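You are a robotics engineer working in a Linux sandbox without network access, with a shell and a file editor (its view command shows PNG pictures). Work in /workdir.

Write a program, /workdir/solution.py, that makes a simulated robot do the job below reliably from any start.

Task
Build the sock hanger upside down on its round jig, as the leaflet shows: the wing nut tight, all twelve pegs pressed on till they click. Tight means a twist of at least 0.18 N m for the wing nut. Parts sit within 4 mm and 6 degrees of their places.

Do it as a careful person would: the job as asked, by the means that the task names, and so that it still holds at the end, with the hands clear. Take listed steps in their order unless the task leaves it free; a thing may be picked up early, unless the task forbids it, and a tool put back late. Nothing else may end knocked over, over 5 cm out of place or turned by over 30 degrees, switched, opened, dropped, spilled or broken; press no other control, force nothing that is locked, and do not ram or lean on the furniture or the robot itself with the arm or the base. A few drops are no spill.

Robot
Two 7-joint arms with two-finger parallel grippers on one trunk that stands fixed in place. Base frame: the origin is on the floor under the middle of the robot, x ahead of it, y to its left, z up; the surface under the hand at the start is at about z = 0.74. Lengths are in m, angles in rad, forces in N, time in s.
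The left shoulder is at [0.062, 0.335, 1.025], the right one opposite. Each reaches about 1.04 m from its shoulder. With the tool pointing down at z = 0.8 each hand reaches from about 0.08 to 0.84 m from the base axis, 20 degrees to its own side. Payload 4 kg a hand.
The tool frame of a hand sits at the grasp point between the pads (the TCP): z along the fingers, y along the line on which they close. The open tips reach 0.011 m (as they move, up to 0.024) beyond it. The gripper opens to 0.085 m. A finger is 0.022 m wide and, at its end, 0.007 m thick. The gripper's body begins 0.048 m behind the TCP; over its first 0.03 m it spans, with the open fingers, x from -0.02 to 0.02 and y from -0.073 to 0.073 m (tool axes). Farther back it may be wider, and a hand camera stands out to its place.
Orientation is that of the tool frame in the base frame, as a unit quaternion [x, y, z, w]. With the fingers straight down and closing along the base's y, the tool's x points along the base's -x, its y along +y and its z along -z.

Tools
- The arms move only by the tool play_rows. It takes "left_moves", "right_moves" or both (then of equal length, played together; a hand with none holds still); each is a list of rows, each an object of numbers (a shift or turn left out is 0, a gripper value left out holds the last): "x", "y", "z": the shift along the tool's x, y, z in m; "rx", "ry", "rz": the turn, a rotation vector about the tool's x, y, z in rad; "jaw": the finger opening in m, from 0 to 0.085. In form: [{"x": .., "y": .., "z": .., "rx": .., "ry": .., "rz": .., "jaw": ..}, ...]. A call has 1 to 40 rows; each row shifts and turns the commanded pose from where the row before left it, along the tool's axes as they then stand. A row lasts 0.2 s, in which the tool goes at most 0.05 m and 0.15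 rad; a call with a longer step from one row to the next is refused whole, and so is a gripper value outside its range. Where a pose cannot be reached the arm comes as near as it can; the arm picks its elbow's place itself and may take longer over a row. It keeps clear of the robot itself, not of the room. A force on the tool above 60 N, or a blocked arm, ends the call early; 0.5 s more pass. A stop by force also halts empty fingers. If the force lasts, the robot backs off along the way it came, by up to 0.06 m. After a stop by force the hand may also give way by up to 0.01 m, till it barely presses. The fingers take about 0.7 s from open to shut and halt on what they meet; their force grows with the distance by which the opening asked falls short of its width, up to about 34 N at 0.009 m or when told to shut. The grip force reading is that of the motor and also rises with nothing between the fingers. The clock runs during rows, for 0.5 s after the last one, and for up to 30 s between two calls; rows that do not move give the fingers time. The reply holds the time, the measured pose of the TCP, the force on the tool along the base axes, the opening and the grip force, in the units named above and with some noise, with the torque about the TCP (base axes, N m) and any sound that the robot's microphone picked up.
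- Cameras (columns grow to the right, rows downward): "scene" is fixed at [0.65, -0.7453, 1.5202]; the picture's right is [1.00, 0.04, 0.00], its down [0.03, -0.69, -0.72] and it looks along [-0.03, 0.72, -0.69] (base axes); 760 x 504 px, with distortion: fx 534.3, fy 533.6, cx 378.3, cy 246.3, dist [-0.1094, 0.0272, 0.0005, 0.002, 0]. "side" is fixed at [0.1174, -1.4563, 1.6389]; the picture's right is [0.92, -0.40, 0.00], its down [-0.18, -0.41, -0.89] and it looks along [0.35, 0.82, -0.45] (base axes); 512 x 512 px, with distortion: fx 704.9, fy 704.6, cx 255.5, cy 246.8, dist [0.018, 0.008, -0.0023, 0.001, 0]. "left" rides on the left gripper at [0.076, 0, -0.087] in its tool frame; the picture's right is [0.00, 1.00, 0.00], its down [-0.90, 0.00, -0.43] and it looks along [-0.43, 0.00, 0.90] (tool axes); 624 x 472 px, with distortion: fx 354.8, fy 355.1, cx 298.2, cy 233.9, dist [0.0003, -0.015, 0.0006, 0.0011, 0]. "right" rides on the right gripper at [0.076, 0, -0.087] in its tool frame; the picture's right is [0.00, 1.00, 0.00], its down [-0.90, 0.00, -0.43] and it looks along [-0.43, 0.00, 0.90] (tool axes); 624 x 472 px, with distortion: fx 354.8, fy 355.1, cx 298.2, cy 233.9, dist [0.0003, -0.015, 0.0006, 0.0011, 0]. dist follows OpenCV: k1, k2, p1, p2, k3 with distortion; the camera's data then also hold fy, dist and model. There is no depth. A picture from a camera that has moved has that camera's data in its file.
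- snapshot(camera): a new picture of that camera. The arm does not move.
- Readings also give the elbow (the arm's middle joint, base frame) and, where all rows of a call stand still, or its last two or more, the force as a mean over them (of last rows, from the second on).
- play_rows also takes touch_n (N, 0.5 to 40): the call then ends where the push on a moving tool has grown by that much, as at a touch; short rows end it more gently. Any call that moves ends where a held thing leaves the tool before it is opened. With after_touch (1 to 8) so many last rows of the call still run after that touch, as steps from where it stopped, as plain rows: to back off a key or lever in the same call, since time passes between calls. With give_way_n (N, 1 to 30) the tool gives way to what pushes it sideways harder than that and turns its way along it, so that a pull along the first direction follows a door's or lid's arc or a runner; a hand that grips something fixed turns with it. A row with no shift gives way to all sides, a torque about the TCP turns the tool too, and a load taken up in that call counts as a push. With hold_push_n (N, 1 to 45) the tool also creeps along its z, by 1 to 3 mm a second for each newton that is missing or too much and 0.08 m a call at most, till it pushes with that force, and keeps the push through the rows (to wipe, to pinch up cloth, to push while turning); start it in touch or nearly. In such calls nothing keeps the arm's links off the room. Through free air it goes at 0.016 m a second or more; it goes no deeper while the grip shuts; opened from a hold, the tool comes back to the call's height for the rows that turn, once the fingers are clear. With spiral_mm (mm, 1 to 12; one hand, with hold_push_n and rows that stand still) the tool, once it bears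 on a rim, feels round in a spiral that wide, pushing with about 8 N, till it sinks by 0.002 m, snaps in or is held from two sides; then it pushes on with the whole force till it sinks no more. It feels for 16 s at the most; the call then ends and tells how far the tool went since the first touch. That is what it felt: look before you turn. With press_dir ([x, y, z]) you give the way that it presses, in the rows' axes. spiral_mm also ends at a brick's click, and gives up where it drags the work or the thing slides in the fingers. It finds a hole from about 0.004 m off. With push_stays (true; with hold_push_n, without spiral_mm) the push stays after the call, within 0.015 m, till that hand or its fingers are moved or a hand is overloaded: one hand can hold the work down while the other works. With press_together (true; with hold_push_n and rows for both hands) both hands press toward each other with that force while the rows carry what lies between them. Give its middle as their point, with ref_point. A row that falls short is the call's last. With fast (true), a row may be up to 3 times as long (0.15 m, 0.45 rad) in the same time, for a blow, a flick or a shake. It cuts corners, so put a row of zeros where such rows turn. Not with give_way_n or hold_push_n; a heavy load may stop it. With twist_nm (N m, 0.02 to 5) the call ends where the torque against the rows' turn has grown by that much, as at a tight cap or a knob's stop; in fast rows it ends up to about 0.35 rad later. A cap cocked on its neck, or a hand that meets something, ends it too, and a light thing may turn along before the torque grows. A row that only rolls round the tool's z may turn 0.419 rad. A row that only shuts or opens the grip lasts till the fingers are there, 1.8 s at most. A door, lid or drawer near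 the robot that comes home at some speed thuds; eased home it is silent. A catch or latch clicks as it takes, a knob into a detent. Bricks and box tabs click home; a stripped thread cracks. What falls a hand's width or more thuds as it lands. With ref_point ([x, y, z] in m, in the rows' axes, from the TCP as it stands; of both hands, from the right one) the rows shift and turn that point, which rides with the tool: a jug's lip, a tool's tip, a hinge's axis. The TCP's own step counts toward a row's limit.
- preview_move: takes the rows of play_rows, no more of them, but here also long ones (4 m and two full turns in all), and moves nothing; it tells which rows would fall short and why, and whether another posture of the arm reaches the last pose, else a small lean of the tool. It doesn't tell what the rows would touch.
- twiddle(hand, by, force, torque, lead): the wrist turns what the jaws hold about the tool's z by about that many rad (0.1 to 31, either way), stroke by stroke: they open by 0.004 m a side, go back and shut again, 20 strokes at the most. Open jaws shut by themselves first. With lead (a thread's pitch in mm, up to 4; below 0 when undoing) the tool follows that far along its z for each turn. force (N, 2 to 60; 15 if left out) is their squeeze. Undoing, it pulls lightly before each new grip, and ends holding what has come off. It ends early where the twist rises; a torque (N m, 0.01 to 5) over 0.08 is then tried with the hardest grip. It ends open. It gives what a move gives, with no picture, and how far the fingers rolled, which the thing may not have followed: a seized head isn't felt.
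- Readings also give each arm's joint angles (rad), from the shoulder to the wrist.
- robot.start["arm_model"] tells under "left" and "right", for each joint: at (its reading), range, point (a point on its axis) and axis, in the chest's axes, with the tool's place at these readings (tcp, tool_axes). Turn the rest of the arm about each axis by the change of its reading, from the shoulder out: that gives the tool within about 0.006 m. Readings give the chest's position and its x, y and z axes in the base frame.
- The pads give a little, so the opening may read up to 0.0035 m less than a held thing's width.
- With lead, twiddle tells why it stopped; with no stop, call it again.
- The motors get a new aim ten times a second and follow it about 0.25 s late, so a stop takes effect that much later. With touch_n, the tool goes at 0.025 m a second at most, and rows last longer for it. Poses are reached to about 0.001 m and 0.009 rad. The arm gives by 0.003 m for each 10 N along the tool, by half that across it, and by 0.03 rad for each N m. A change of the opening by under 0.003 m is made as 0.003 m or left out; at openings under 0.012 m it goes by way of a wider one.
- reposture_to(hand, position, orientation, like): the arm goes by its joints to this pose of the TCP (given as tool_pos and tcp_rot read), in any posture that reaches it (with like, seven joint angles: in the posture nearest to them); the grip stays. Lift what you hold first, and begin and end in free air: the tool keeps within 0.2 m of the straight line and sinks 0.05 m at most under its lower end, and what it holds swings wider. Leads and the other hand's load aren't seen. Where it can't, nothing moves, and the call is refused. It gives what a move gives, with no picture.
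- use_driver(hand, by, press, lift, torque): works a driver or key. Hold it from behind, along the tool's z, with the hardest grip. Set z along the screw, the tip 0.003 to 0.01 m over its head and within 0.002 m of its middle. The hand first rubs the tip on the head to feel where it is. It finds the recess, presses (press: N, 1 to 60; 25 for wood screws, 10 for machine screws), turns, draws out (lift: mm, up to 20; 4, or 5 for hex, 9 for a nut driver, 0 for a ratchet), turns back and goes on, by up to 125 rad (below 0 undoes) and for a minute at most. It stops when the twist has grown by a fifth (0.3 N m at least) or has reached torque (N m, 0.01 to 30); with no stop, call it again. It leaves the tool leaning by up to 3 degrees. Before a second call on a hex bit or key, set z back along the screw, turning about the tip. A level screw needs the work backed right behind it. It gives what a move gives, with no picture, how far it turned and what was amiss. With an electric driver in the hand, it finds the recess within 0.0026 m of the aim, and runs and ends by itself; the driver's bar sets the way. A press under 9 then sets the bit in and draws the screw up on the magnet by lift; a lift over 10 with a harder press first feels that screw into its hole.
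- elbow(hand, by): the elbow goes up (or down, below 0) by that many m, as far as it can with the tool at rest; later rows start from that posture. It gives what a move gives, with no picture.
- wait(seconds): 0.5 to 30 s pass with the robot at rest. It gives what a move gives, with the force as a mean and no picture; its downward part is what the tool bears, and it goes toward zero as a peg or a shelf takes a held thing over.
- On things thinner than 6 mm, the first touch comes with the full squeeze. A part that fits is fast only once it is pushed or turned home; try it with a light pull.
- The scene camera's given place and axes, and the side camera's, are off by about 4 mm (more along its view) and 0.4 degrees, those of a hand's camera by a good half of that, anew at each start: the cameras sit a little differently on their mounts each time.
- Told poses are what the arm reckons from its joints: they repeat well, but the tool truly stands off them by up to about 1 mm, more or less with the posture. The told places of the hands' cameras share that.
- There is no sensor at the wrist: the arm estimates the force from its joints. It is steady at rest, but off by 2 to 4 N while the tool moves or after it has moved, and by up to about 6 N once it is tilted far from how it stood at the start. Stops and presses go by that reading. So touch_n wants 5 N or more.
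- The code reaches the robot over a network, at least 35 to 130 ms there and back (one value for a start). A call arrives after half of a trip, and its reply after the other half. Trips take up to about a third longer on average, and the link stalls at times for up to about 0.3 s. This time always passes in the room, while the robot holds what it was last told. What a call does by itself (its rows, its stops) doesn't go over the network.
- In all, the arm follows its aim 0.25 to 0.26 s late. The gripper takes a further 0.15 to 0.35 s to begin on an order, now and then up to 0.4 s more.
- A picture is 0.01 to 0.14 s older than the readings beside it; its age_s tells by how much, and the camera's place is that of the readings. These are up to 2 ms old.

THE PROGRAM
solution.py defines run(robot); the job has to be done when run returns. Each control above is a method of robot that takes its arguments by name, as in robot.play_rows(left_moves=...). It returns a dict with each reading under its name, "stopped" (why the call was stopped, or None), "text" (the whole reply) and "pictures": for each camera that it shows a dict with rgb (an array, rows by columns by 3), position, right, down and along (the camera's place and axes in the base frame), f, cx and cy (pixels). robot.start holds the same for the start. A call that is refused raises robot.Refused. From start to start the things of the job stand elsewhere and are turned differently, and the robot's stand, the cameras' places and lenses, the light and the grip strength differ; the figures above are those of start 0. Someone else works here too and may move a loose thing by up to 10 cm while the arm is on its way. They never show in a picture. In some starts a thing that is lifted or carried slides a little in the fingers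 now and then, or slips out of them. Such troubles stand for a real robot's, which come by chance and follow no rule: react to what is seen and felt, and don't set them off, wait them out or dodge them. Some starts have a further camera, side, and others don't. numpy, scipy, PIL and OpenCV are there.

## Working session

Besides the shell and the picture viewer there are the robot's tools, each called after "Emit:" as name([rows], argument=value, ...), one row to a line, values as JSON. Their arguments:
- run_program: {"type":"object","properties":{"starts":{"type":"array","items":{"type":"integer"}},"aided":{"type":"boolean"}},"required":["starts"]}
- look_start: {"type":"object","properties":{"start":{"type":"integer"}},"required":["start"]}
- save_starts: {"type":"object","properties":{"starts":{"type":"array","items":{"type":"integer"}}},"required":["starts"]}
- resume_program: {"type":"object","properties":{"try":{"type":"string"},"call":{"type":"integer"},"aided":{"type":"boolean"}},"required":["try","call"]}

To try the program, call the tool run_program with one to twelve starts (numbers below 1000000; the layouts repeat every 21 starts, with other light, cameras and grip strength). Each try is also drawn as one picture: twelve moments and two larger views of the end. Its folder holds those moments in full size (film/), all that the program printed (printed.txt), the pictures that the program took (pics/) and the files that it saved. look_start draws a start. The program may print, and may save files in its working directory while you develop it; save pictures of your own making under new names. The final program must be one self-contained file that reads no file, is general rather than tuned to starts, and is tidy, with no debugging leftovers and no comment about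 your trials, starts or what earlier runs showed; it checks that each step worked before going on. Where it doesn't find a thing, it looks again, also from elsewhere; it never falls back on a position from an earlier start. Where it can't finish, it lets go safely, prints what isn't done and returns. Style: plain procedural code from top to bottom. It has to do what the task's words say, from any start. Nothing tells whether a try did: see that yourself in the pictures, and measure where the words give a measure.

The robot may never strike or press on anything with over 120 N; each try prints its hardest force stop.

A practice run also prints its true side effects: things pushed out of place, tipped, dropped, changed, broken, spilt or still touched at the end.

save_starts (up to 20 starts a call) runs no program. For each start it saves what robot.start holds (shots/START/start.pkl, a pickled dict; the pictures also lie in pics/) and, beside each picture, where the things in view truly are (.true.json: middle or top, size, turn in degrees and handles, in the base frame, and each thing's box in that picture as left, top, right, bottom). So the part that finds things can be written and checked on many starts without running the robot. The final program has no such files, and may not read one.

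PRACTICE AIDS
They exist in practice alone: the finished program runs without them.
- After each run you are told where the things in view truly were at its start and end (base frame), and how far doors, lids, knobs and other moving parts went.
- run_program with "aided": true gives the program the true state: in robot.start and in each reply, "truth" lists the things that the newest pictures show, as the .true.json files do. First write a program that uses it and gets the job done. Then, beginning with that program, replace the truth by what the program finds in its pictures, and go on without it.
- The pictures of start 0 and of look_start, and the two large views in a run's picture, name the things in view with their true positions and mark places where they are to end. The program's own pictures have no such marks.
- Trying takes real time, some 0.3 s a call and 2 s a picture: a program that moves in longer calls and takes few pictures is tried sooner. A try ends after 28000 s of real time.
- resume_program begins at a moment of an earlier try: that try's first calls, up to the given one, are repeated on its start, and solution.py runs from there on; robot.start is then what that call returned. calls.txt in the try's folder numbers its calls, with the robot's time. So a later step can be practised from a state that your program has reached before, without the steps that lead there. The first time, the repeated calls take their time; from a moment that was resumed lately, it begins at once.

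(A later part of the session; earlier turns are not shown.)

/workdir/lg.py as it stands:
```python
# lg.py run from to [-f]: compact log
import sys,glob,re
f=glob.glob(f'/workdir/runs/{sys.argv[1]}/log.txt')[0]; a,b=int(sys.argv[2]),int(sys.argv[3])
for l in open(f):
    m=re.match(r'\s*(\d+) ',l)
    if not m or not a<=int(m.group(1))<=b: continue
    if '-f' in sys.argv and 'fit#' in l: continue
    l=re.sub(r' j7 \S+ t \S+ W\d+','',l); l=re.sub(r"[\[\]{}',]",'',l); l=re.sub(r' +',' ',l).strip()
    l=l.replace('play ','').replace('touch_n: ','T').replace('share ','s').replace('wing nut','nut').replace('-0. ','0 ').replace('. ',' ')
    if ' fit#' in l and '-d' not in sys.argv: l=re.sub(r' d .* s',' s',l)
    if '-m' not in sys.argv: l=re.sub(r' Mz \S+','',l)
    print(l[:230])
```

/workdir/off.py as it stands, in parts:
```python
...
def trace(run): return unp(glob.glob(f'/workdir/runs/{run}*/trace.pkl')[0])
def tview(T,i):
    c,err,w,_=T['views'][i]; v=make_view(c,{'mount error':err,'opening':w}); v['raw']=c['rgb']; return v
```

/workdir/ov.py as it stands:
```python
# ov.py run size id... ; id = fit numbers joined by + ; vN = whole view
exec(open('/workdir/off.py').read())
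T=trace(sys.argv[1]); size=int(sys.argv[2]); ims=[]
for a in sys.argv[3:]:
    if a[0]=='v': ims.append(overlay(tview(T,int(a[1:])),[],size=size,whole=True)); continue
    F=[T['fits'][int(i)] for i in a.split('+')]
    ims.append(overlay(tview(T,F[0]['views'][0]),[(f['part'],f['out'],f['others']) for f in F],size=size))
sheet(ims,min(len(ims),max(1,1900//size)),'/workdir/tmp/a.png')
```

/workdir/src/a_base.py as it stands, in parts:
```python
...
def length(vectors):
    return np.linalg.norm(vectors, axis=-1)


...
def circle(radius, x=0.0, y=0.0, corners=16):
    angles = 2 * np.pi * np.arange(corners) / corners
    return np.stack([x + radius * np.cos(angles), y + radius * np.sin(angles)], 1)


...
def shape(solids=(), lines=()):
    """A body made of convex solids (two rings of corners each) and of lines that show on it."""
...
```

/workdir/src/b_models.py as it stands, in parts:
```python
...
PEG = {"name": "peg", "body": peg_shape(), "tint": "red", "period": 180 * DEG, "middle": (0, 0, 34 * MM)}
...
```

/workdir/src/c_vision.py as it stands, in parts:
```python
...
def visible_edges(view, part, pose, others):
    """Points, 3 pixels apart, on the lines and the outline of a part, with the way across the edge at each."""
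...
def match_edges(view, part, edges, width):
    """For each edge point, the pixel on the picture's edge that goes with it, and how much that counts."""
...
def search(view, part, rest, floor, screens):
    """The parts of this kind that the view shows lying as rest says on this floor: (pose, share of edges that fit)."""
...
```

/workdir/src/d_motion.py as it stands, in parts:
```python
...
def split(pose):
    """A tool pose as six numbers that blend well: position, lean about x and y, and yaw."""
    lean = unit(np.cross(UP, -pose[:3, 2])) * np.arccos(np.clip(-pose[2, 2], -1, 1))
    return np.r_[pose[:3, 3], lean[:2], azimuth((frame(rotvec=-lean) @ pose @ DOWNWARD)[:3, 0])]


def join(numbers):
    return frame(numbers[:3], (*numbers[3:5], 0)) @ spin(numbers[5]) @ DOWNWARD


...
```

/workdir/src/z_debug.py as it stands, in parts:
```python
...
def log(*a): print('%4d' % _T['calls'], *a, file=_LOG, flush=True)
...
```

```bash
cd /workdir && python lg.py 020_start3 265 272 -m -d| cut -c1-110; grep " 272   fit" runs/020_start3/log.txt | cut -c1-160;  grep " 278   fit" runs/020_start5/log.txt | cut -c1-160; for s in 2 4 5 6 7 19; do echo == $s; n=$(grep "torque grew" runs/020_start$s/log.txt | head -1 | awk '{print $1}'); python lg.py 020_start$s $n $((n+9)) -m | cut -c1-90 | awk '/fit#/{print;next}{printf "%s:%s/%s  ",$1,$7,$15} END{print ""}' | cut -c1-300; done; python ov.py 020_start3 500 143 146 147 148 v67
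```

```text
265 r 9 684.6 -2.7 869.2 -116.4 0.1 -0.1 F -1.1 1.7 -1.1 Mz -0.06 w 16.8 twist_nm: 0.35 stopped in row 3 (righ
266 r 5 684.6 -2.8 869.2 -121.5 0.1 -0.1 F -0.5 0.6 -2.6 Mz 0.32 w 16.8
267 r 5 684.6 -2.7 869.2 -127 0.1 -0.1 F -1.4 1.6 -1.9 Mz 0.28 w 16.8
268 r 5 684.6 -2.6 869.2 -132.7 0.1 0 F -0.6 1.2 -1.5 Mz 0.27 w 16.8
269 r 5 684.6 -2.5 869.2 -138.3 0.1 0 F 0.2 0.9 -0.4 Mz 0.35 w 16.8
270 r 5 684.6 -2.5 869.2 -143.9 0 -0.1 F 0.3 1.6 -0.8 Mz 0.4 w 16.8
271 r 1 684.8 -2.9 869.4 -144.8 0 -0.1 F -0.8 1.7 -1.1 Mz -0.13 w 55.9
272 fit#146 v67 nut 685 -2.6 842.1 -117.6 0.1 0 d -0.2 0.7 -0.7 26.3 0 0 s0.31
272 fit#147 v67 nut 685.5 -2 842.9 -170.6 0 0 d 0.3 1.3 0 -1.7 0 0 s0.14
272 fit#148 v67 nut 684.9 -2.6 842.1 -117.3 0.1 0 d -0.3 0.7 -0.8 1.6 0 0.1 s0.32
272 > fetch right nut
272 > survey right
 272   fit#146 v67 wing nut  [ 685.    -2.6  842.1 -117.6    0.1    0. ] d [-0.2  0.7 -0.7 26.3 -0.   0. ] share 0.31
 272   fit#147 v67 wing nut  [ 685.5   -2.   842.9 -170.6   -0.    -0. ] d [ 0.3  1.3 -0.  -1.7  0.  -0. ] share 0.14
 272   fit#148 v67 wing nut  [ 684.9   -2.6  842.1 -117.3    0.1    0. ] d [-0.3  0.7 -0.8  1.6 -0.   0.1] share 0.32
 278   fit#145 v66 wing nut  [ 686.9   -1.3  842.7 -143.4    0.1    0. ] d [-0.1  1.  -0.7 26.9 -0.1  0. ] share 0.35
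 278   fit#146 v66 wing nut  [687.5  -1.3 843.7 163.   -0.    0. ] d [ 0.5  1.   0.3 -1.6  0.  -0. ] share 0.12
 278   fit#147 v66 wing nut  [ 686.8   -1.3  842.5 -143.5    0.1    0. ] d [-0.2  1.  -0.9  1.9 -0.1  0.1] share 0.37
== 2
255:-121.4/0.04  256:-126.7/0.07  257:-132.4/0.27  258:-138.1/0.26  259:-143.6/0.22  260:-149.1/0.37  261:-155/0.27  262:-160.5/0.29  263:-166.4/0.41  264:-171.9/0.34  
== 4
294:-156.8/-0.08  295:-161.7/0.53  296:-167.6/0.56  297:-168.1/0.18  298 fit#149 v72 nut 684.7 -2.7 842 -152.5 0 0 s0.24
298 fit#150 v72 nut 684.7 -2 842.1 178.5 0 0 s0.18
298 fit#151 v72 nut 684.4 -2.5 841.5 -141.4 0.1 0 s0.45
298:/  299:147.7/-0.11  301:-92.6/-0.02  302 fit#152 v73 hub 684.7 -2.2 823.9 29.1 0.1 0.2 s0.91
302 fit#153 v73 hub 684.7 -2.2 823.9 29.1 0.1 0.2 s0.90
302 fit#154 v73 arm held 701.8 -13.2 824.2 -30.3 0.2 0.1 s0.57
302 fit#155 v73 arm held 701.9 -13.2 824.3 -30.3 0.2 0.1 s0.57
302 fit#156 v73 arm held 701.8 -13.2 824.2 -30.3 0.2 0.1 s0.57
302 fit#157 v73 arm held 701.9 5.9 825.1 29.7 -0.2 0.2 s0.64
302 fit#158 v73 arm held 701.9 5.9 825.1 29.7 -0.2 0.2 s0.69
302 fit#159 v73 arm held 701.9 5.9 825.2 29.7 -0.2 0.2 s0.69
302 fit#160 v73 arm held 684.2 -22 824.2 -92.2 0.1 -0.1 s0.59
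302 fit#161 v73 arm held 684.2 -22 824.2 -92.2 0.1 -0.1 s0.59
302 fit#162 v73 arm held 684.2 -22 824.2 -92.2 0.1 -0.1 s0.59
302 fit#163 v73 arm held 686.2 18.6 824.4 86.2 -0.2 0.2 s0.55
302 fit#164 v73 arm held 686.2 18.6 824.4 86.2 -0.2 0.2 s0.56
302 fit#165 v73 arm held 686.2 18.6 824.4 86.2 -0.2 0.2 s0.55
302 fit#166 v73 arm held 667.7 -11.1 825.3 -150.8 -0.5 -0.2 s0.64
302 fit#167 v73 arm held 667.7 -11.1 825.3 -150.8 -0.5 -0.2 s0.64
302 fit#168 v73 arm held 667.7 -11 825.3 -150.8 -0.5 -0.2 s0.64
302 fit#169 v73 arm held 668.6 8.9 824.3 148.6 -0.2 -0.1 s0.67
302 fit#170 v73 arm held 668.6 8.9 824.3 148.6 -0.2 -0.1 s0.67
302 fit#171 v73 arm held 668.6 8.9 824.3 148.6 -0.2 -0.1 s0.67
302:/  302:/  302:/  303:92.6/-0.08  
== 5
205:125.2/-0.01  206:119.7/-0.01  207:114/0.02  208:108.1/-0.02  209:102.5/0.06  210:96.7/0.15  211:91.1/0.09  212:85.2/0.11  213:79.4/0.06  214:73.9/0.05  
== 6
255:-149.1/0.03  256:-154.1/0.45  257:-160.1/0.39  258:-160.5/-0.03  259 fit#145 v64 nut 685 -0.6 841.8 -157.7 0 0 s0.20
259 fit#146 v64 nut 685.1 -0.7 841.9 173.3 0 0 s0.15
259 fit#147 v64 nut 684.4 -1 840.9 -133.7 0.1 0 s0.45
259:/  260:147.9/0.09  262:-92.5/-0.14  263 fit#148 v65 hub 684.3 -0.9 823.3 29.1 0.1 0.2 s0.85
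263 fit#149 v65 hub 684.4 -0.9 823.5 28.8 0.1 0.2 s0.84
263 fit#150 v65 arm held 701.3 -12.4 823.6 -33.4 0.2 0.1 s0.38
263 fit#151 v65 arm held 701.3 -12.4 823.6 -33.4 0.1 0.1 s0.37
263 fit#152 v65 arm held 701.3 -12.4 823.6 -33.4 0.2 0.1 s0.40
263 fit#153 v65 arm held 703 8.3 825.7 24.8 -0.9 0.2 s0.17
263 fit#154 v65 arm held 703 8.3 825.7 24.8 -0.9 0.2 s0.17
263 fit#155 v65 arm held 703 8.3 825.7 24.8 -0.9 0.2 s0.17
263 fit#156 v65 arm held 683.4 -21.2 824.1 -95.4 -0.1 0 s0.60
263 fit#157 v65 arm held 683.4 -21.2 824.1 -95.4 -0.2 0 s0.60
263 fit#158 v65 arm held 683.4 -21.3 824.1 -95.4 -0.1 0 s0.60
263 fit#159 v65 arm held 685.7 20 824.1 84.5 -0.3 0.1 s0.57
263 fit#160 v65 arm held 685.7 20 824.1 84.5 -0.3 0.1 s0.57
263 fit#161 v65 arm held 685.7 20 824.1 84.5 -0.3 0.1 s0.57
263 fit#162 v65 arm held 665.7 -10.2 825.7 -155.1 -1 -0.2 s0.17
263 fit#163 v65 arm held 665.7 -10.3 825.7 -155.1 -1 -0.2 s0.17
263 fit#164 v65 arm held 665.7 -10.2 825.7 -155.1 -1 -0.2 s0.17
263 fit#165 v65 arm held 667.9 10 823.9 144.4 -0.2 -0.1 s0.61
263 fit#166 v65 arm held 667.8 9.9 823.9 144.4 -0.2 -0.1 s0.61
263 fit#167 v65 arm held 667.9 10 823.9 144.4 -0.2 -0.1 s0.61
263:/  263:/  263:/  264:89.7/0.07  
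== 7
251:-126.3/0.0  252:-131.2/0.28  253:-136.7/0.38  254:-142.4/0.47  255:-143.4/-0.05  256 fit#145 v66 nut 685.4 0.8 842.8 -115.2 0.1 0 s0.53
256 fit#146 v66 nut 685.8 1.1 843.4 -170.5 0 0 s0.17
256 fit#147 v66 nut 685.4 0.9 842.8 -115.1 0.1 0 s0.48
256:/  257:148.2/-0.17  259:-92.2/-0.21  260 fit#148 v67 hub 685.1 0.3 824.1 28.9 0 0.1 s0.89
260 fit#149 v67 hub 685.1 0.3 824.1 29.3 0 0.1 s0.82
260 fit#150 v67 arm held 702 -11.4 824.4 -32.9 0.1 0.2 s0.45
260 fit#151 v67 arm held 702 -11.4 824.4 -32.9 0 0.2 s0.44
260 fit#152 v67 arm held 702 -11.4 824.4 -32.9 0.1 0.2 s0.45
260 fit#153 v67 arm held 686.1 21.3 824.8 87.1 -0.3 0 s0.55
260 fit#154 v67 arm held 686.1 21.3 824.8 87.1 -0.3 0 s0.55
260 fit#155 v67 arm held 686.1 21.3 824.8 87.1 -0.3 0 s0.55
260 fit#156 v67 arm held 702.3 8.9 825.9 26.8 -0.6 0.2 s0.16
260 fit#157 v67 arm held 702.3 9 825.9 26.8 -0.6 0.2 s0.16
260 fit#158 v67 arm held 702.3 8.9 825.9 26.8 -0.6 0.2 s0.16
260 fit#159 v67 arm held 668.1 -8.3 825.7 -151.5 -0.5 -0.1 s0.15
260 fit#160 v67 arm held 668.1 -8.3 825.6 -151.5 -0.5 -0.1 s0.15
260 fit#161 v67 arm held 668.1 -8.3 825.7 -151.5 -0.5 -0.1 s0.15
260 fit#162 v67 arm held 668.9 11.3 824.5 148.6 -0.1 -0.2 s0.57
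260 fit#163 v67 arm held 668.9 11.3 824.5 148.6 -0.1 -0.2 s0.57
260 fit#164 v67 arm held 668.9 11.3 824.5 148.6 -0.1 -0.2 s0.57
260 fit#165 v67 arm held 683.8 -19.7 824.5 -91.7 0 0.1 s0.57
260 fit#166 v67 arm held 683.8 -19.7 824.5 -91.8 0 0.1 s0.57
260 fit#167 v67 arm held 683.8 -19.7 824.5 -91.7 0 0.1 s0.57
260:/  260:/  260:/  
== 19
275:-136.4/-0.12  276:-141.8/0.06  277:-146.9/0.5  278:-152.3/0.44  279:-153.5/-0.09  280 fit#147 v70 nut 684.3 -0.3 841.1 -136.4 0 0 s0.33
280 fit#148 v70 nut 684.5 -0.2 841.5 -178.3 0 0 s0.19
280 fit#149 v70 nut 684.5 -0.1 841.6 -124.5 0 0 s0.49
280:/  281:147.6/-0.01  283:-92.4/0.05  284 fit#150 v71 hub 684.6 0 822.9 30.4 0 0.2 s0.92
284 fit#151 v71 hub 684.5 0 822.9 30.1 0 0.2 s0.93
284 fit#152 v71 arm held 685.7 20.3 823.3 90.6 -0.2 0 s0.57
284 fit#153 v71 arm held 685.7 20.3 823.3 90.6 -0.2 0 s0.57
284 fit#154 v71 arm held 685.8 20.3 823.4 90.6 -0.2 0 s0.57
284 fit#155 v71 arm held 701.5 -11.2 822.8 -31.3 0.3 0.2 s0.96
284 fit#156 v71 arm held 701.5 -11.2 822.8 -31.3 0.3 0.2 s0.96
284 fit#157 v71 arm held 701.5 -11.2 822.8 -31.3 0.3 0.2 s0.96
284 fit#158 v71 arm held 701.6 9.5 823.9 29.3 -0.2 0.2 s0.86
284 fit#159 v71 arm held 701.6 9.5 823.9 29.3 -0.2 0.2 s0.86
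284 fit#160 v71 arm held 701.6 9.5 823.9 29.3 -0.2 0.2 s0.87
284 fit#161 v71 arm held 667.4 -8.7 824 -152 -0.3 -0.2 s0.89
284 fit#162 v71 arm held 667.4 -8.7 824 -152 -0.3 -0.2 s0.90
284 fit#163 v71 arm held 667.4 -8.7 824 -152 -0.3 -0.2 s0.89
284 fit#164 v71 arm held 683.4 -20.2 823.5 -89.6 0 0.1 s0.79
284 fit#165 v71 arm held 683.4 -20.2 823.5 -89.6 0 0.1 s0.79
284 fit#166 v71 arm held 683.4 -20.3 823.5 -89.6 0 0.1 s0.79
284 fit#167 v71 arm held 668 11.3 822.7 151.2 0.1 -0.1 s0.98
284 fit#168 v71 arm held 668 11.3 822.7 151.2 0.1 -0.1 s0.98
284 fit#169 v71 arm held 668 11.3 822.7 151.2 0.1 -0.1 s0.98
284:/  284:/  284:/  
```

View /workdir/tmp/a.png

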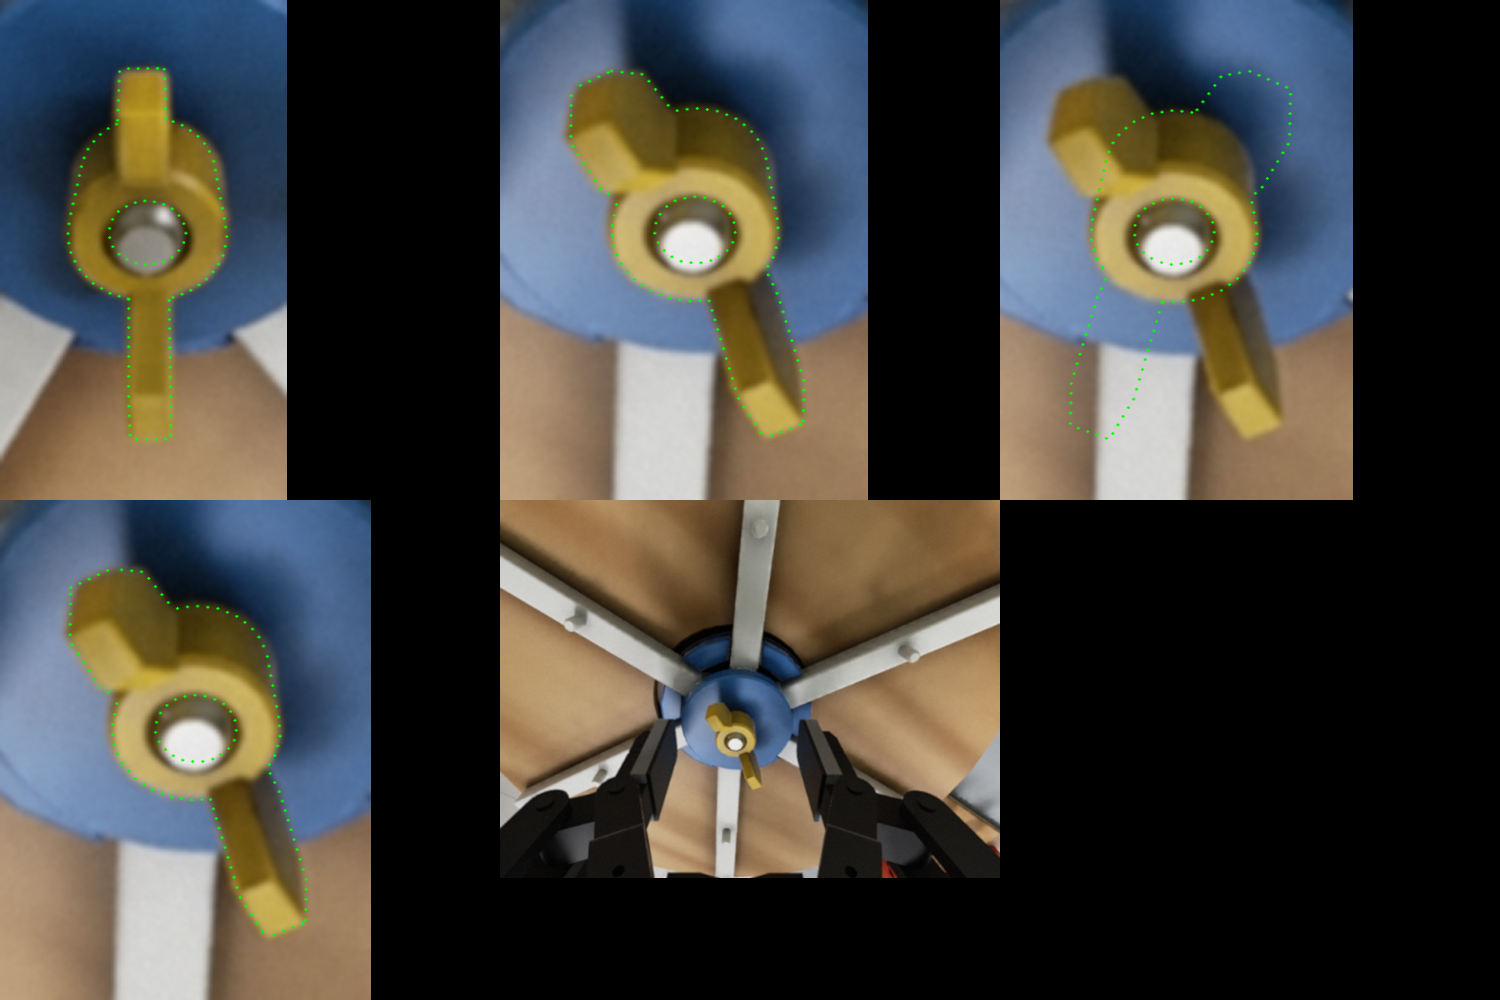

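```bash
cd /workdir && python lg.py 020_start2 378 412 | cut -c1-120; python ov.py 020_start7 620 150+153+156+159+162+165 148 v68; cp tmp/a.png tmp/b.png
```

```text
378 r 11 610.6 -263.1 981.5 91.1 -15 0 F -1.6 1.1 0.3 w 12.1
378 > press_on right arm
378 > line_up right arm
379 r 22 608.2 -38.4 982.5 -154.6 -14.7 -0.3 F 1.6 -0.9 0.7 w 12.1
380 fit#205 v84 peg held 610.4 -37.2 914.3 -154.4 -1.5 -0.4 s0.74
380 fit#206 v84 peg held 610.5 -37.1 912.9 -154.4 -0.8 -0.3 s0.74
380 fit#207 v84 arm 668 -8.9 826.9 -153.1 -0.5 -0.2 s0.91
381 r 8 607.9 -39.3 921 -153.2 -14.4 -0.4 F 0.9 -0.5 0.2 w 12.1
382 fit#208 v85 peg held 609.8 -38.2 852.6 -153 -1.7 -0.2 s0.73
382 fit#209 v85 peg held 609.7 -38.2 851.4 -153 -1.3 -0.2 s0.73
382 fit#210 v85 arm 669.6 -7.7 826.5 -152.9 -0.5 -0.2 s0.99
383 r 4 610.6 -38 920.9 -152.6 -15.4 0 F 0.8 -0.6 -0.6 w 12.1
384 r 6 611.2 -37.8 914.4 -152.6 -15.4 -0.1 F -2.3 -2.6 12.0 w 12.1
385 r 4 611.7 -37.6 914.3 -152.6 -15.5 0 F -3.4 -3.2 17.0 w 12.1
386 r 4 613.1 -36.8 913.6 -152.5 -16 0 F -1.8 -2.7 21.9 w 12.1
387 r 4 615.4 -35.4 912.6 -152.6 -16.7 0 F 0.6 -1.8 26.4 w 12.1
388 r 4 618.2 -34.2 911.2 -152.6 -17.3 -0.2 F 2.6 -0.8 28.9 w 12.1
389 r 4 619.8 -33.5 910.1 -152.6 -17.8 -0.1 F 5.5 0.8 31.1 w 12.1
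390 r 4 622.3 -32.5 907.6 -152.7 -18.4 -0.2 F 7.9 3.3 32.2 w 12.1
391 r 4 624.9 -30.7 903.9 -152.7 -18.8 0 F 12.9 5.5 33.3 w 12.1
392 r 4 625.5 -30.4 897.6 -152.8 -18.9 -0.2 F -1.9 -2.9 0.3 w 12.1 stopped in row 4 (right hand): the arm was blocked; t
393 r 3 625.8 -30.4 897.9 -152.8 -18.9 -0.2 F -2.1 -3.2 0.3 w 12.1 stops so far: 1
393 > line_up right arm
394 r 6 611.8 -37.6 983.7 -152.9 -15.6 0 F 2.2 0.8 0.7 w 12.1 stops so far: 1
395 fit#211 v86 peg held 602.8 -42.5 916.5 -152.7 -9.2 -0.1 s0.10
395 fit#212 v86 peg held 615 -36.3 913.7 -152.8 -0.1 -0.1 s0.01
395 fit#213 v86 arm 669.3 -7.1 826.5 -153.4 -0.5 -0.2 s0.92
396 r 8 609.7 -36.9 921.6 -153.8 -15.1 -0.3 F 1.6 -1.5 1.1 w 12.1 stops so far: 1
397 fit#214 v87 peg held 600.4 -41.4 854.3 -153.5 -9.5 -0.3 s0.10
397 fit#215 v87 peg held 614 -34.7 851.8 -153.6 -0.7 -0.3 s0.02
397 fit#216 v87 arm 670.2 -6.6 826.3 -153.5 -0.5 -0.2 s0.99
398 r 4 611.2 -36.1 920.7 -153.3 -15.1 -0.4 F 1.1 -1.3 1.8 w 12.1 stops so far: 1
399 r 6 610.9 -36.2 906.3 -153.3 -15.1 -0.4 F 0.6 -2.3 0.7 w 12.1 stops so far: 1
400 r 4 611.1 -35.8 901.7 -153.3 -15.1 -0.3 F 1.3 -2.5 0.5 w 12.1 stops so far: 1
401 r 4 610.9 -36.4 896.6 -153.2 -15.1 -0.4 F 1.4 -1.6 0.4 w 12.1 stops so far: 1
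402 r 4 611 -36.4 894.4 -153.3 -15.1 -0.3 F 0.7 -2.1 4.5 w 12.1 stops so far: 1
403 r 4 611.2 -36.3 894.3 -153.3 -15 -0.4 F -0.8 -3.2 10.9 w 12.1 stops so far: 1
404 r 4 612.1 -35.5 893.7 -153.3 -15.4 -0.4 F 0.0 -3.3 15.9 w 12.1 stops so far: 1
405 r 4 613.3 -34.9 892.8 -153.3 -15.7 -0.3 F -1.3 -4.4 20.5 w 12.1 stops so far: 1
406 r 4 614.8 -34 889.7 -153.3 -16.1 -0.3 F 1.4 -2.7 22.4 w 12.1 stops so far: 1
407 r 4 616.3 -33.4 885.5 -153.3 -16.4 -0.4 F 3.7 -0.7 21.5 w 12.1 stops so far: 1
408 r 4 616.5 -33.3 881.6 -153.3 -16.5 -0.3 F 4.3 0.2 22.9 w 12.1 stops so far: 1
409 r 4 615.6 -33.7 876.8 -153.4 -16.4 -0.4 F 2.0 -1.3 26.1 w 12.1 stops so far: 1
410 r 4 616.3 -33.3 873.1 -153.3 -16.5 -0.3 F 2.5 -0.3 26.9 w 12.1 stops so far: 1
411 r 4 616.3 -33.2 870.2 -153.3 -16.6 -0.4 F 1.1 -0.3 29.8 w 12.1 stops so far: 1
412 r 4 616.9 -32.7 864.9 -153.3 -16.6 -0.4 F 1.5 1.2 27.6 w 12.1 stops so far: 1
```

View /workdir/tmp/b.png

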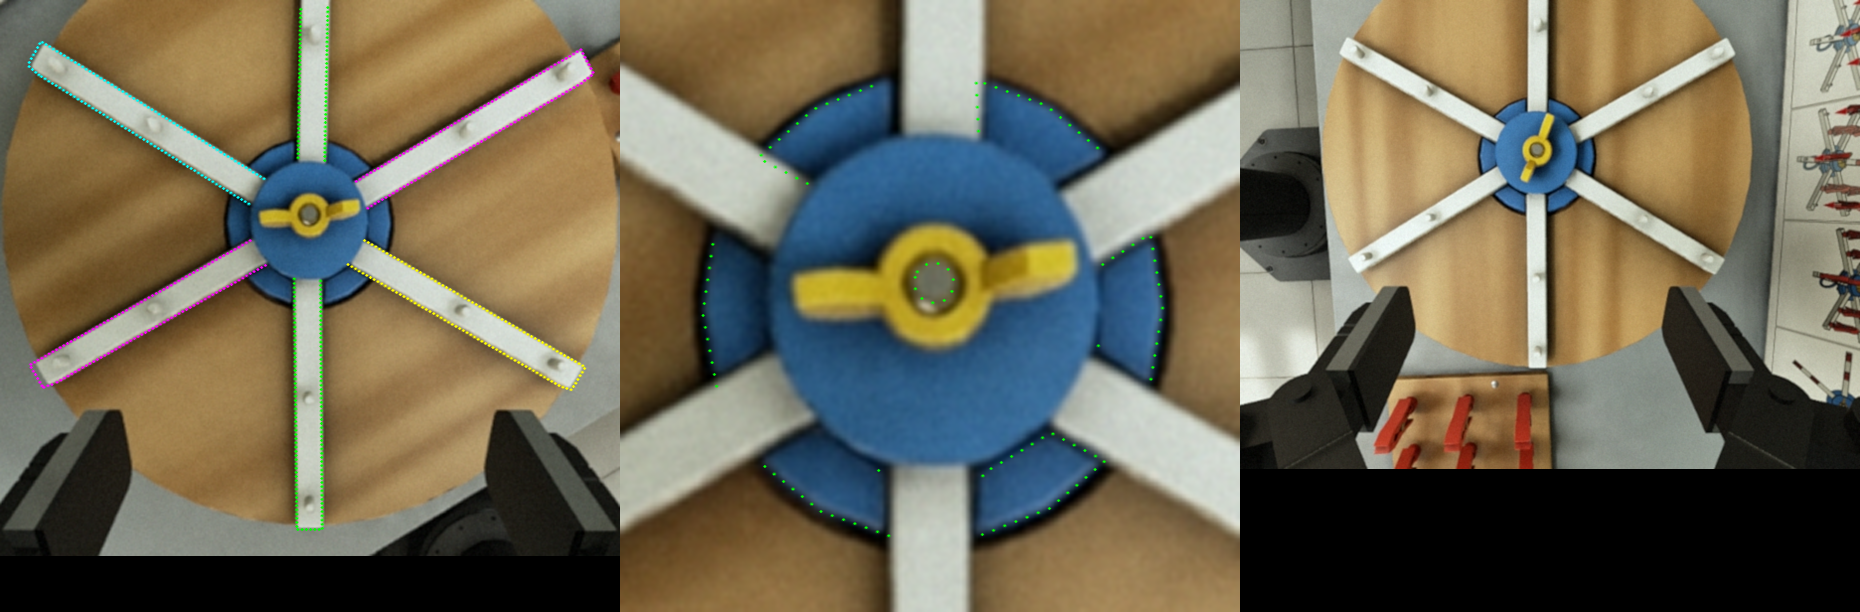

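```bash
cd /workdir && cat > ps.py <<'E'
# press statistics: per descent: TCP z minus z at pick (+board) -> peg bottom above true arm top
import sys,glob,re,numpy as np
for f in sorted(sum((glob.glob(f'/workdir/runs/{a}*/log.txt') for a in sys.argv[1:]),[])):
    L=open(f).read().split('\n'); print(f.split('/')[-2]); zp=None; on=False; seq=[]; info=''
    def flush():
        global seq
        if seq: print('  ',info,' '.join(seq[:9])); seq=[]
    for l in L:
        m=re.match(r'\s*(\d+) +play \w (\d+) \[(.*?)\] F \[(.*?)\].* w (\S+)',l)
        if '> close_on' in l or '> let_go' in l or '> line_up' in l: flush(); on='line_up' in l and 'arm' in l; state=l
        a=re.search(r'fit#(\d+) v\d+ arm  \[(.*?)\].*share (\S+)',l)
        if a and on: az=a.group(2).split(); fi=a.group(1)
        if not m: continue
        p=np.array(m.group(3).split(),float); F=np.array(m.group(4).split(','),float)
        if 'close_on' in state and 'peg' in state and m.group(2)=='1': zp=p[2]
        if on and zp:
            if m.group(2)=='6' and not seq and p[2]<zp+100: info='c%s f%s yaw%4.0f p%3.0f az%s |'%(m.group(1),fi,p[3],p[4],az[2]); p0=last; F0=lastF; seq=['']
            if seq and 'S' not in seq[-1]: seq.append('%.1f/%.0f%s'%(p[2]-zp+750.5-833.5,F[2]-F0[2],'S(%.1f)'%np.hypot(*(p-p0)[:2]) if 'snap' in l else ''))
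        last=p; lastF=F
    flush()
E
python ps.py 019_start0 020 | cut -c1-150
```

```text
019_start0Traceback (most recent call last):
  File "/workdir/ps.py", line 15, in <module>
    if 'close_on' in state and 'peg' in state and m.group(2)=='1': zp=p[2]
                     ^^^^^
NameError: name 'state' is not defined
```

```bash
cd /workdir && sed -i "s/zp=None; on=False;/zp=None; state=''; on=False;/" ps.py && python ps.py 019_start0 020 | cut -c1-130
```

```text
019_start0
   c335 f181 yaw-154 p-26 az825.7 |  6.7/5 5.4/8 4.6/11 0.8/12S(0.5)
   c354 f188 yaw -92 p-26 az824.5 |  5.8/7 4.8/11 0.7/11S(0.5)
   c372 f195 yaw 146 p-25 az824.6 |  6.8/9 5.1/12 0.9/13S(1.2)
   c390 f202 yaw 147 p-15 az824.6 |  8.8/11 8.7/17 8.7/24 8.0/-0S(1.8)
   c416 f209 yaw -94 p-17 az824.2 |  5.1/14 4.6/19 0.6/20S(1.4)
   c434 f216 yaw-152 p-15 az825. |  9.7/11 9.1/17 8.6/19 7.4/23 6.4/27 4.0/28 -7.1/23 -7.1/30
   c460 f223 yaw-153 p-33 az825.2 |  6.9/4 6.1/8 4.9/12 1.3/12S(0.9)
   c491 f230 yaw -91 p-39 az824. |  6.9/6 6.7/11 6.2/15 4.8/19 4.2/22 -0.5/22S(2.6)
   c512 f237 yaw 147 p-38 az824.1 |  7.3/10 6.8/14 5.1/18 4.6/22 0.3/23S(1.6)
   c532 f244 yaw 147 p-15 az824.4 |  6.2/6 4.3/10 0.4/12S(1.4)
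020_start10
020_start19
   c297 f176 yaw-151 p-25 az824.1 |  6.0/9 5.0/12 0.4/12S(0.5)
   c315 f183 yaw 149 p-25 az823. |  5.4/7 4.3/10 0.6/13S(1.3)
   c333 f190 yaw -88 p-25 az823.6 |  6.3/7 5.1/11 0.7/12S(0.3)
   c351 f197 yaw -89 p-16 az823.4 |  6.0/11 4.3/14 0.5/15S(0.4)
   c369 f204 yaw 152 p-15 az822.4 |  6.8/12 5.2/17 4.7/23 0.4/23S(1.7)
   c388 f211 yaw-152 p-15 az823.5 |  8.8/13 8.4/17 0.2/13S(2.2)
   c406 f218 yaw-151 p-33 az823.5 |  6.1/7 4.8/10 4.1/12 0.3/15S(1.0)
   c425 f225 yaw 148 p-32 az822.6 |  6.6/12 6.1/18 4.5/21 4.6/3
   c434 f231 yaw 148 p-33 az822.6 |  1.7/8 1.6/12 1.4/18 1.4/23 1.0/26 0.6/31 0.0/35 -0.1/3
   c448 f237 yaw 148 p-36 az822.6 |  0.1/7 0.0/12 -0.1/17 -0.3/22 -1.1/26 -1.3/30 -1.4/35 -2.9/2
   c462 f243 yaw 148 p-36 az822.6 |  -2.1/7 -2.2/11 -2.3/17 -2.2/22 -2.3/27 -2.3/32 -2.8/37 -3.9/4
020_start2
   c285 f174 yaw-154 p-26 az827.1 |  8.1/5 7.4/10 5.8/13 5.0/17 1.3/17S(2.5)
   c305 f181 yaw -94 p-26 az826.3 |  8.1/8 7.6/13 7.3/18 5.9/22 5.2/27 1.1/28S(2.7)
   c326 f188 yaw 146 p-25 az825.8 |  7.3/8 5.8/12 5.1/15 1.4/17S(0.7)
   c347 f196 yaw 148 p-15 az825.6 |  6.9/10 6.4/16 5.5/20 1.2/22S(1.2)
   c366 f203 yaw -94 p-16 az826. |  9.3/12 9.2/17 1.4/14S(2.0)
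   c384 f210 yaw-153 p-15 az826.5 |  10.1/13 10.0/18 9.3/22 8.3/27 6.9/30 5.8/32 3.3/33 -0.4/34
   c399 f216 yaw-153 p-15 az826.3 |  2.0/-1 -2.6/-1 -7.7/-1 -9.9/3 -10.0/9 -10.6/14 -11.5/19 -14.6/21
   c420 f222 yaw-154 p-15 az826.4 |  -2.5/0 -7.2/0 -12.4/-1 -17.8/-0 -22.2/1 -27.0/0 -32.1/-1 -37.8/-1
   c441 f228 yaw-154 p-15 az826.4 |  -2.3/-0 -7.1/-0 -12.6/-1 -17.0/-0 -22.9/-1 -27.3/-2 -31.9/-1 -37.2/0
020_start3
020_start4
   c315 f178 yaw-150 p-25 az825.3 |  7.9/7 6.6/12 2.5/12S(0.6)
   c333 f185 yaw -94 p-25 az824.4 |  8.1/5 7.0/9 6.5/13 6.0/18 4.8/22 3.8/27 -0.2/27S(1.7)
   c355 f192 yaw 149 p-25 az824.3 |  9.7/12 9.3/18 8.0/21 8.0/3
   c364 f198 yaw 149 p-24 az824.4 |  7.2/12 7.2/17 7.2/22 7.6/1
   c373 f204 yaw 149 p-25 az824.5 |  6.8/10 6.8/15 6.8/21 7.1/3
   c382 f210 yaw 149 p-25 az824.4 |  7.4/9 7.3/14 7.1/20 7.0/25 7.9/2
020_start5
020_start6
   c276 f174 yaw-156 p-26 az825.7 |  6.7/5 5.9/9 4.6/13 0.6/14S(0.4)
   c295 f181 yaw -95 p-25 az824.3 |  7.1/7 6.4/11 5.4/15 4.1/20 0.3/21S(1.3)
   c315 f188 yaw 146 p-25 az823.9 |  6.4/7 5.8/12 4.2/16 3.7/21 -0.5/22S(1.0)
   c335 f195 yaw 145 p-15 az823.7 |  9.5/13 9.5/19 9.4/25 9.5/2
   c344 f201 yaw 144 p-15 az823.8 |  9.5/12 9.5/18 9.4/24 9.6/2
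   c353 f207 yaw 144 p-15 az823.9 |  8.5/11 8.4/18 8.3/24 7.6/-1
   c362 f213 yaw 144 p-17 az824. |  6.3/9 4.8/13 3.8/19 0.0/20S(1.3)
   c381 f220 yaw -95 p-17 az824.9 |  9.8/16 9.8/22 10.0/0
   c389 f226 yaw -95 p-16 az825.2 |  9.8/16 9.8/21 9.9/0
   c397 f232 yaw -95 p-17 az825.4 |  9.9/15 9.8/21 9.8/0
   c405 f238 yaw -95 p-16 az825.5 |  9.8/14 9.7/21 9.9/-0
020_start7
   c273 f174 yaw-153 p-25 az826. |  7.5/5 6.6/9 5.8/13 4.6/16 4.1/20 3.1/24 -1.3/23S(5.1)
   c295 f181 yaw -92 p-26 az824.9 |  6.4/7 5.3/11 4.0/15 0.2/17S(0.8)
   c314 f188 yaw 147 p-25 az824.5 |  7.3/9 6.6/14 5.6/18 4.6/23 0.2/24S(1.5)
   c334 f195 yaw 150 p-16 az824.1 |  7.0/9 6.4/14 4.7/19 0.6/20S(0.9)
   c353 f202 yaw -90 p-15 az823.6 |  6.3/12 4.8/16 0.3/15S(1.0)
   c371 f209 yaw-150 p-15 az824.7 |  10.0/12 9.9/18 9.0/23 9.2/2
   c380 f215 yaw-150 p-19 az824.8 |  9.1/11 9.0/17 8.3/21 8.5/1
   c389 f221 yaw-150 p-23 az824.8 |  8.3/11 7.9/16 7.6/20 6.6/23 5.1/26 3.5/29 1.7/30 -2.1/31
   c404 f227 yaw-149 p-23 az825. |  1.0/-1 -3.6/-2 -8.9/-1 -11.5/4 -11.6/10 -12.4/14 -14.5/16 -16.9/18
```

```bash
cd /workdir && python lg.py 020_start6 377 389 | cut -c1-100; python ov.py 020_start6 900 219+220 194+195
```

```text
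377 fit#215 v86 peg held 677.5 -84.7 915.3 -95.8 -1.7 0.4 s0.76
377 fit#216 v86 peg held 677.4 -85.3 910.5 -95.7 -0.3 0.4 s0.57
377 fit#217 v86 arm 682.7 -22.9 824.3 -95.2 -0.2 0 s0.91
378 r 8 676.3 -92.1 911.9 -94.9 -16.5 -0.1 F 0.9 -0.7 2.1 w 11.9
379 fit#218 v87 peg held 676.9 -85.7 849 -94.9 -0.2 0.2 s0.67
379 fit#219 v87 peg held 677 -85.5 848.8 -94.9 0 0.4 s0.63
379 fit#220 v87 arm 682.5 -25.1 824.9 -95.2 -0.2 0 s0.50
380 r 4 677 -95 911.8 -95.5 -16.2 -0.5 F 0.8 0.3 1.2 w 11.9
381 r 6 677.5 -95.3 911.4 -95.4 -16.6 -0.5 F -2.6 -1.5 16.9 w 11.9
382 r 4 677.8 -95.3 911.4 -95.5 -16.6 -0.3 F -3.6 -2.7 23.3 w 11.9
383 r 4 677 -95.7 911.6 -95.5 -16.5 -0.4 F 0.7 0.4 1.3 w 11.9
383 > line_up right arm
384 r 6 677 -94.2 973.7 -95.5 -16.5 -0.4 F 1.1 -1.0 1.0 w 11.9
385 fit#221 v88 peg held 677.1 -87.7 910.5 -95.3 -0.1 0 s0.50
385 fit#222 v88 peg held 677.2 -87.6 910.6 -95.4 0 0 s0.67
385 fit#223 v88 arm 682.7 -25.1 824.9 -94.8 -0.2 0 s0.88
386 r 8 676.7 -95 911.9 -94.7 -16.4 -0.5 F 0.4 -0.3 1.4 w 11.9
387 fit#224 v89 peg held 676.5 -89.1 846.6 -94.5 0.2 -0.2 s0.71
387 fit#225 v89 peg held 677 -88.7 848.7 -94.6 -0.1 0.1 s0.60
387 fit#226 v89 arm 682.7 -26.1 825.2 -94.9 -0.2 0 s0.72
388 r 4 677.1 -95.9 912.7 -95.1 -16.3 -0.5 F 0.0 0.0 0.8 w 11.9
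389 r 6 677.8 -95.7 911.4 -95.1 -16.5 -0.3 F -3.9 -2.5 16.5 w 11.9
```

View /workdir/tmp/a.png

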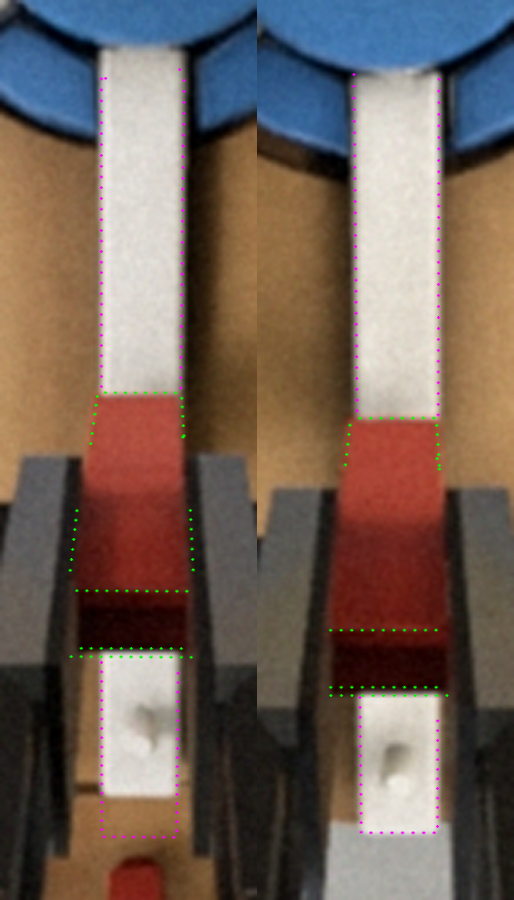

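```bash
cd /workdir && python - <<'E'
import glob,re,numpy as np
for f in sorted(glob.glob('runs/019*/log.txt')+glob.glob('runs/020*/log.txt')):
    L=[l for l in open(f) if ' held [' in l]; out=[]
    i=0
    while i<len(L)-1:
        a,b=[re.match(r'\s*(\d+) +fit#(\d+) v(\d+) (.*?) held \[.*?\] d \[(.*?)\] share (\S+)',l) for l in L[i:i+2]]
        if a.group(1)!=b.group(1) or (i+2<len(L) and L[i+2].split()[0]==a.group(1)) or (i and L[i-1].split()[0]==a.group(1)): i+=1; continue
        d=np.array(a.group(5).split(),float); sa,sb=float(a.group(6)),float(b.group(6))
        if sb<0.35 or abs(d[4])>3.5 : out.append('c%s f%s %s d(%.1f %.1f p%.1f) %.2f/%.2f'%(a.group(1),a.group(2),a.group(4)[:3],d[0],d[2],d[4],sa,sb))
        i+=2
    print(f.split('/')[1],'; '.join(out[:6]))
E
python lg.py 020_start4 22 23 | cut -c1-80;python lg.py 020_start4 83 84 | cut -c1-80; grep "loose" runs/020_start4/log.txt | head -3 | cut -c1-260; python lg.py 020_start5 74 75| cut -c1-80;  grep "loose" runs/020_start5/log.txt | head -2 | cut -c1-260; python ov.py 020_start10 620 v10 v12;
```

```text
019_start0 
019_start1 c49 f21 arm d(-0.2 -5.2 p-3.9) 0.42/0.49
020_start10 
020_start19 c47 f20 arm d(0.6 -6.3 p-3.7) 0.41/0.48; c167 f88 cov d(0.2 -0.8 p3.6) 0.79/0.74; c331 f188 peg d(-1.8 2.5 p0.5) 0.50/0.30; c444 f232 peg d(0.8 -1.4 p-4.5) 0.64/0.28; c458 f238 peg d(-5.6 0.6 p-0.6) 0.28/0.30; c460 f241 peg d(-5.5 0.6 p-0.6) 0.33/0.30
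020_start2 c152 f81 cov d(0.8 0.2 p-10.9) 0.58/0.60; c154 f84 cov d(1.1 -2.0 p6.6) 0.63/0.66; c157 f87 cov d(1.1 -2.4 p9.5) 0.47/0.47; c283 f172 peg d(-0.2 0.6 p0.0) 0.40/0.31; c395 f211 peg d(-3.7 -3.1 p-9.1) 0.10/0.01; c397 f214 peg d(-3.9 -3.0 p-8.9) 0.10/0.02
020_start3 c47 f20 arm d(-0.1 -5.1 p-3.7) 0.44/0.51; c93 f53 arm d(-1.5 -17.1 p-39.1) 0.20/0.55
020_start4 
020_start5 
020_start6 c274 f172 peg d(0.7 -0.8 p-0.1) 0.37/0.24; c293 f179 peg d(1.0 -1.0 p-0.6) 0.27/0.27
020_start7 c76 f40 arm d(0.4 -13.4 p-18.6) 0.57/0.61; c269 f169 peg d(0.2 -0.8 p-0.2) 0.22/0.26; c293 f179 peg d(-1.8 2.4 p0.1) 0.18/0.15; c376 f210 peg d(0.3 -0.1 p-3.8) 0.69/0.55; c385 f216 peg d(-0.2 0.7 p-3.8) 0.67/0.41; c400 f222 peg d(-6.6 -5.6 p6.6) 0.04/0.10
22 l 1 538.5 279.1 768.5 89.7 15.2 0.1 F -0.1 0.1 1.0 w 12.9
23 l 9 539 279.6 893.9 89.2 14.9 -0.3 F 0.1 0.0 2.1 w 0.0 stopped in row 9 (left
23 > let_go left
83 l 9 728.7 312.9 893.2 85.3 -5.2 0.1 F -0.3 0.5 0.3 w 12.9
83 > line_up left hub
84 l 11 703.7 179.6 893 87.5 -5.1 0.3 F 1.7 0.1 0.5 w 0.0 stopped in row 5 (left
84 > let_go left
  16 loose [('a', 725, 264, 85, 0.99), ('a', 538, 233, 90, 0.99), ('a', 631, 240, 85, 0.95), ('a', 686, 255, 89, 0.93), ('a', 584, 231, 85, 0.82)]
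  90 loose [('a', 713, 186, 91, 1.0), ('a', 537, 231, 89, 0.99), ('a', 792, 243, 72, 1.0)]
 140 loose [('a', 755, 305, 65, 0.78)]
74 l 9 686.1 279.9 893.7 92.9 14.6 0.2 F -1.6 -0.7 0.8 w 12.8
74 > line_up left hub
75 l 30 686.1 233.5 900.4 117.1 9.8 -4.2 F -1.3 -0.1 1.2 w 0.0 stopped in row 5 
75 > let_go left
  16 loose [('a', 593, 269, 92, 1.0), ('a', 634, 183, 86, 0.97), ('a', 689, 233, 93, 0.93), ('a', 516, 241, 80, 0.74), ('a', 842, 246, 90, 1.0), ('a', 742, 209, 89, 0.8)]
 125 loose [('a', 704, 209, 110, 1.0)]
```

View /workdir/tmp/a.png

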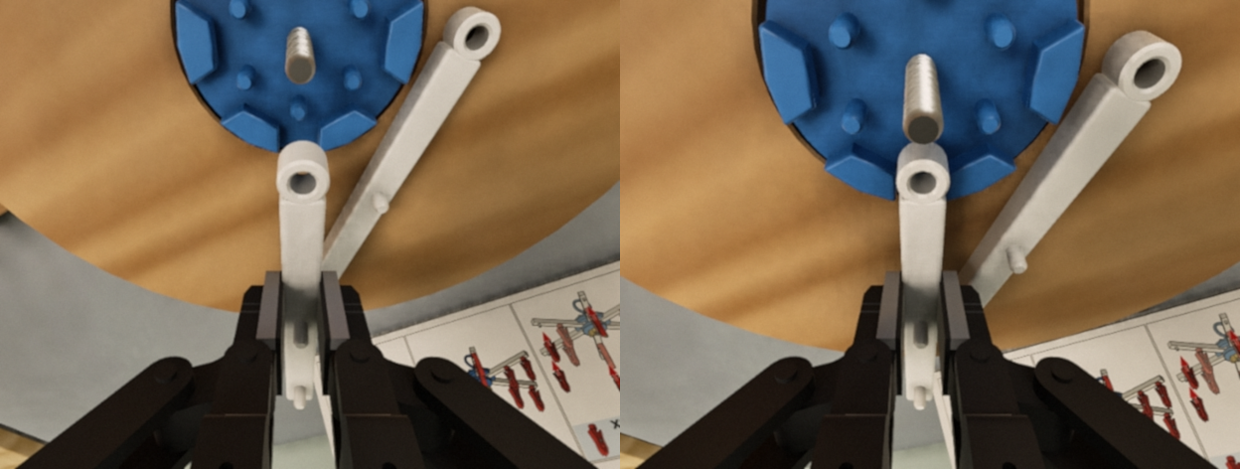

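```bash
cd /workdir && cat > tmp/t8.py <<'E'
exec(open('/workdir/off.py').read())
ims=[]
for run,i in (('020_start7',180),('020_start6',180),('020_start2',173),('020_start19',189),('019_start0',229),('020_start19',217),('020_start2',209)):
    T=trace(run); f=T['fits'][i]; v=tview(T,f['views'][0]); print(run,i,f['part']['name'],round(f['share'],2))
    e=visible_edges(v,PEG,f['out'],[(v['fingers'],v['tool'],False)]); t,w=match_edges(v,PEG,e,2)
    x0,y0=int(e['where'][:,0].mean())-45,int(e['where'][:,1].min())-40; s=3
    im=cv2.resize(v['raw'][y0:y0+260,x0:x0+90],None,fx=s,fy=s,interpolation=cv2.INTER_CUBIC)
    im=(255*(im/255.)**0.7).astype(np.uint8)
    for p,q,ww in zip(e['where'],t,w):
        cv2.circle(im,tuple(np.round(((p-[x0,y0]+0.5)*s-0.5)).astype(int)),1,(0,255,0) if ww>0.5 and length(p-q)<1 else (0,200,255) if ww>0.5 else (255,255,0),-1)
    ims.append(im)
W=np.concatenate([cv2.copyMakeBorder(i,0,780-i.shape[0],0,0,0) for i in ims],1); cv2.imwrite('/workdir/tmp/a.png',W[...,::-1])
E
python tmp/t8.py
```

```text
020_start7 180 peg 0.15
020_start6 180 peg 0.27
020_start2 173 peg 0.31
020_start19 189 peg 0.3
019_start0 229 peg 0.69
020_start19 217 peg 0.66
020_start2 209 peg 0.73
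```

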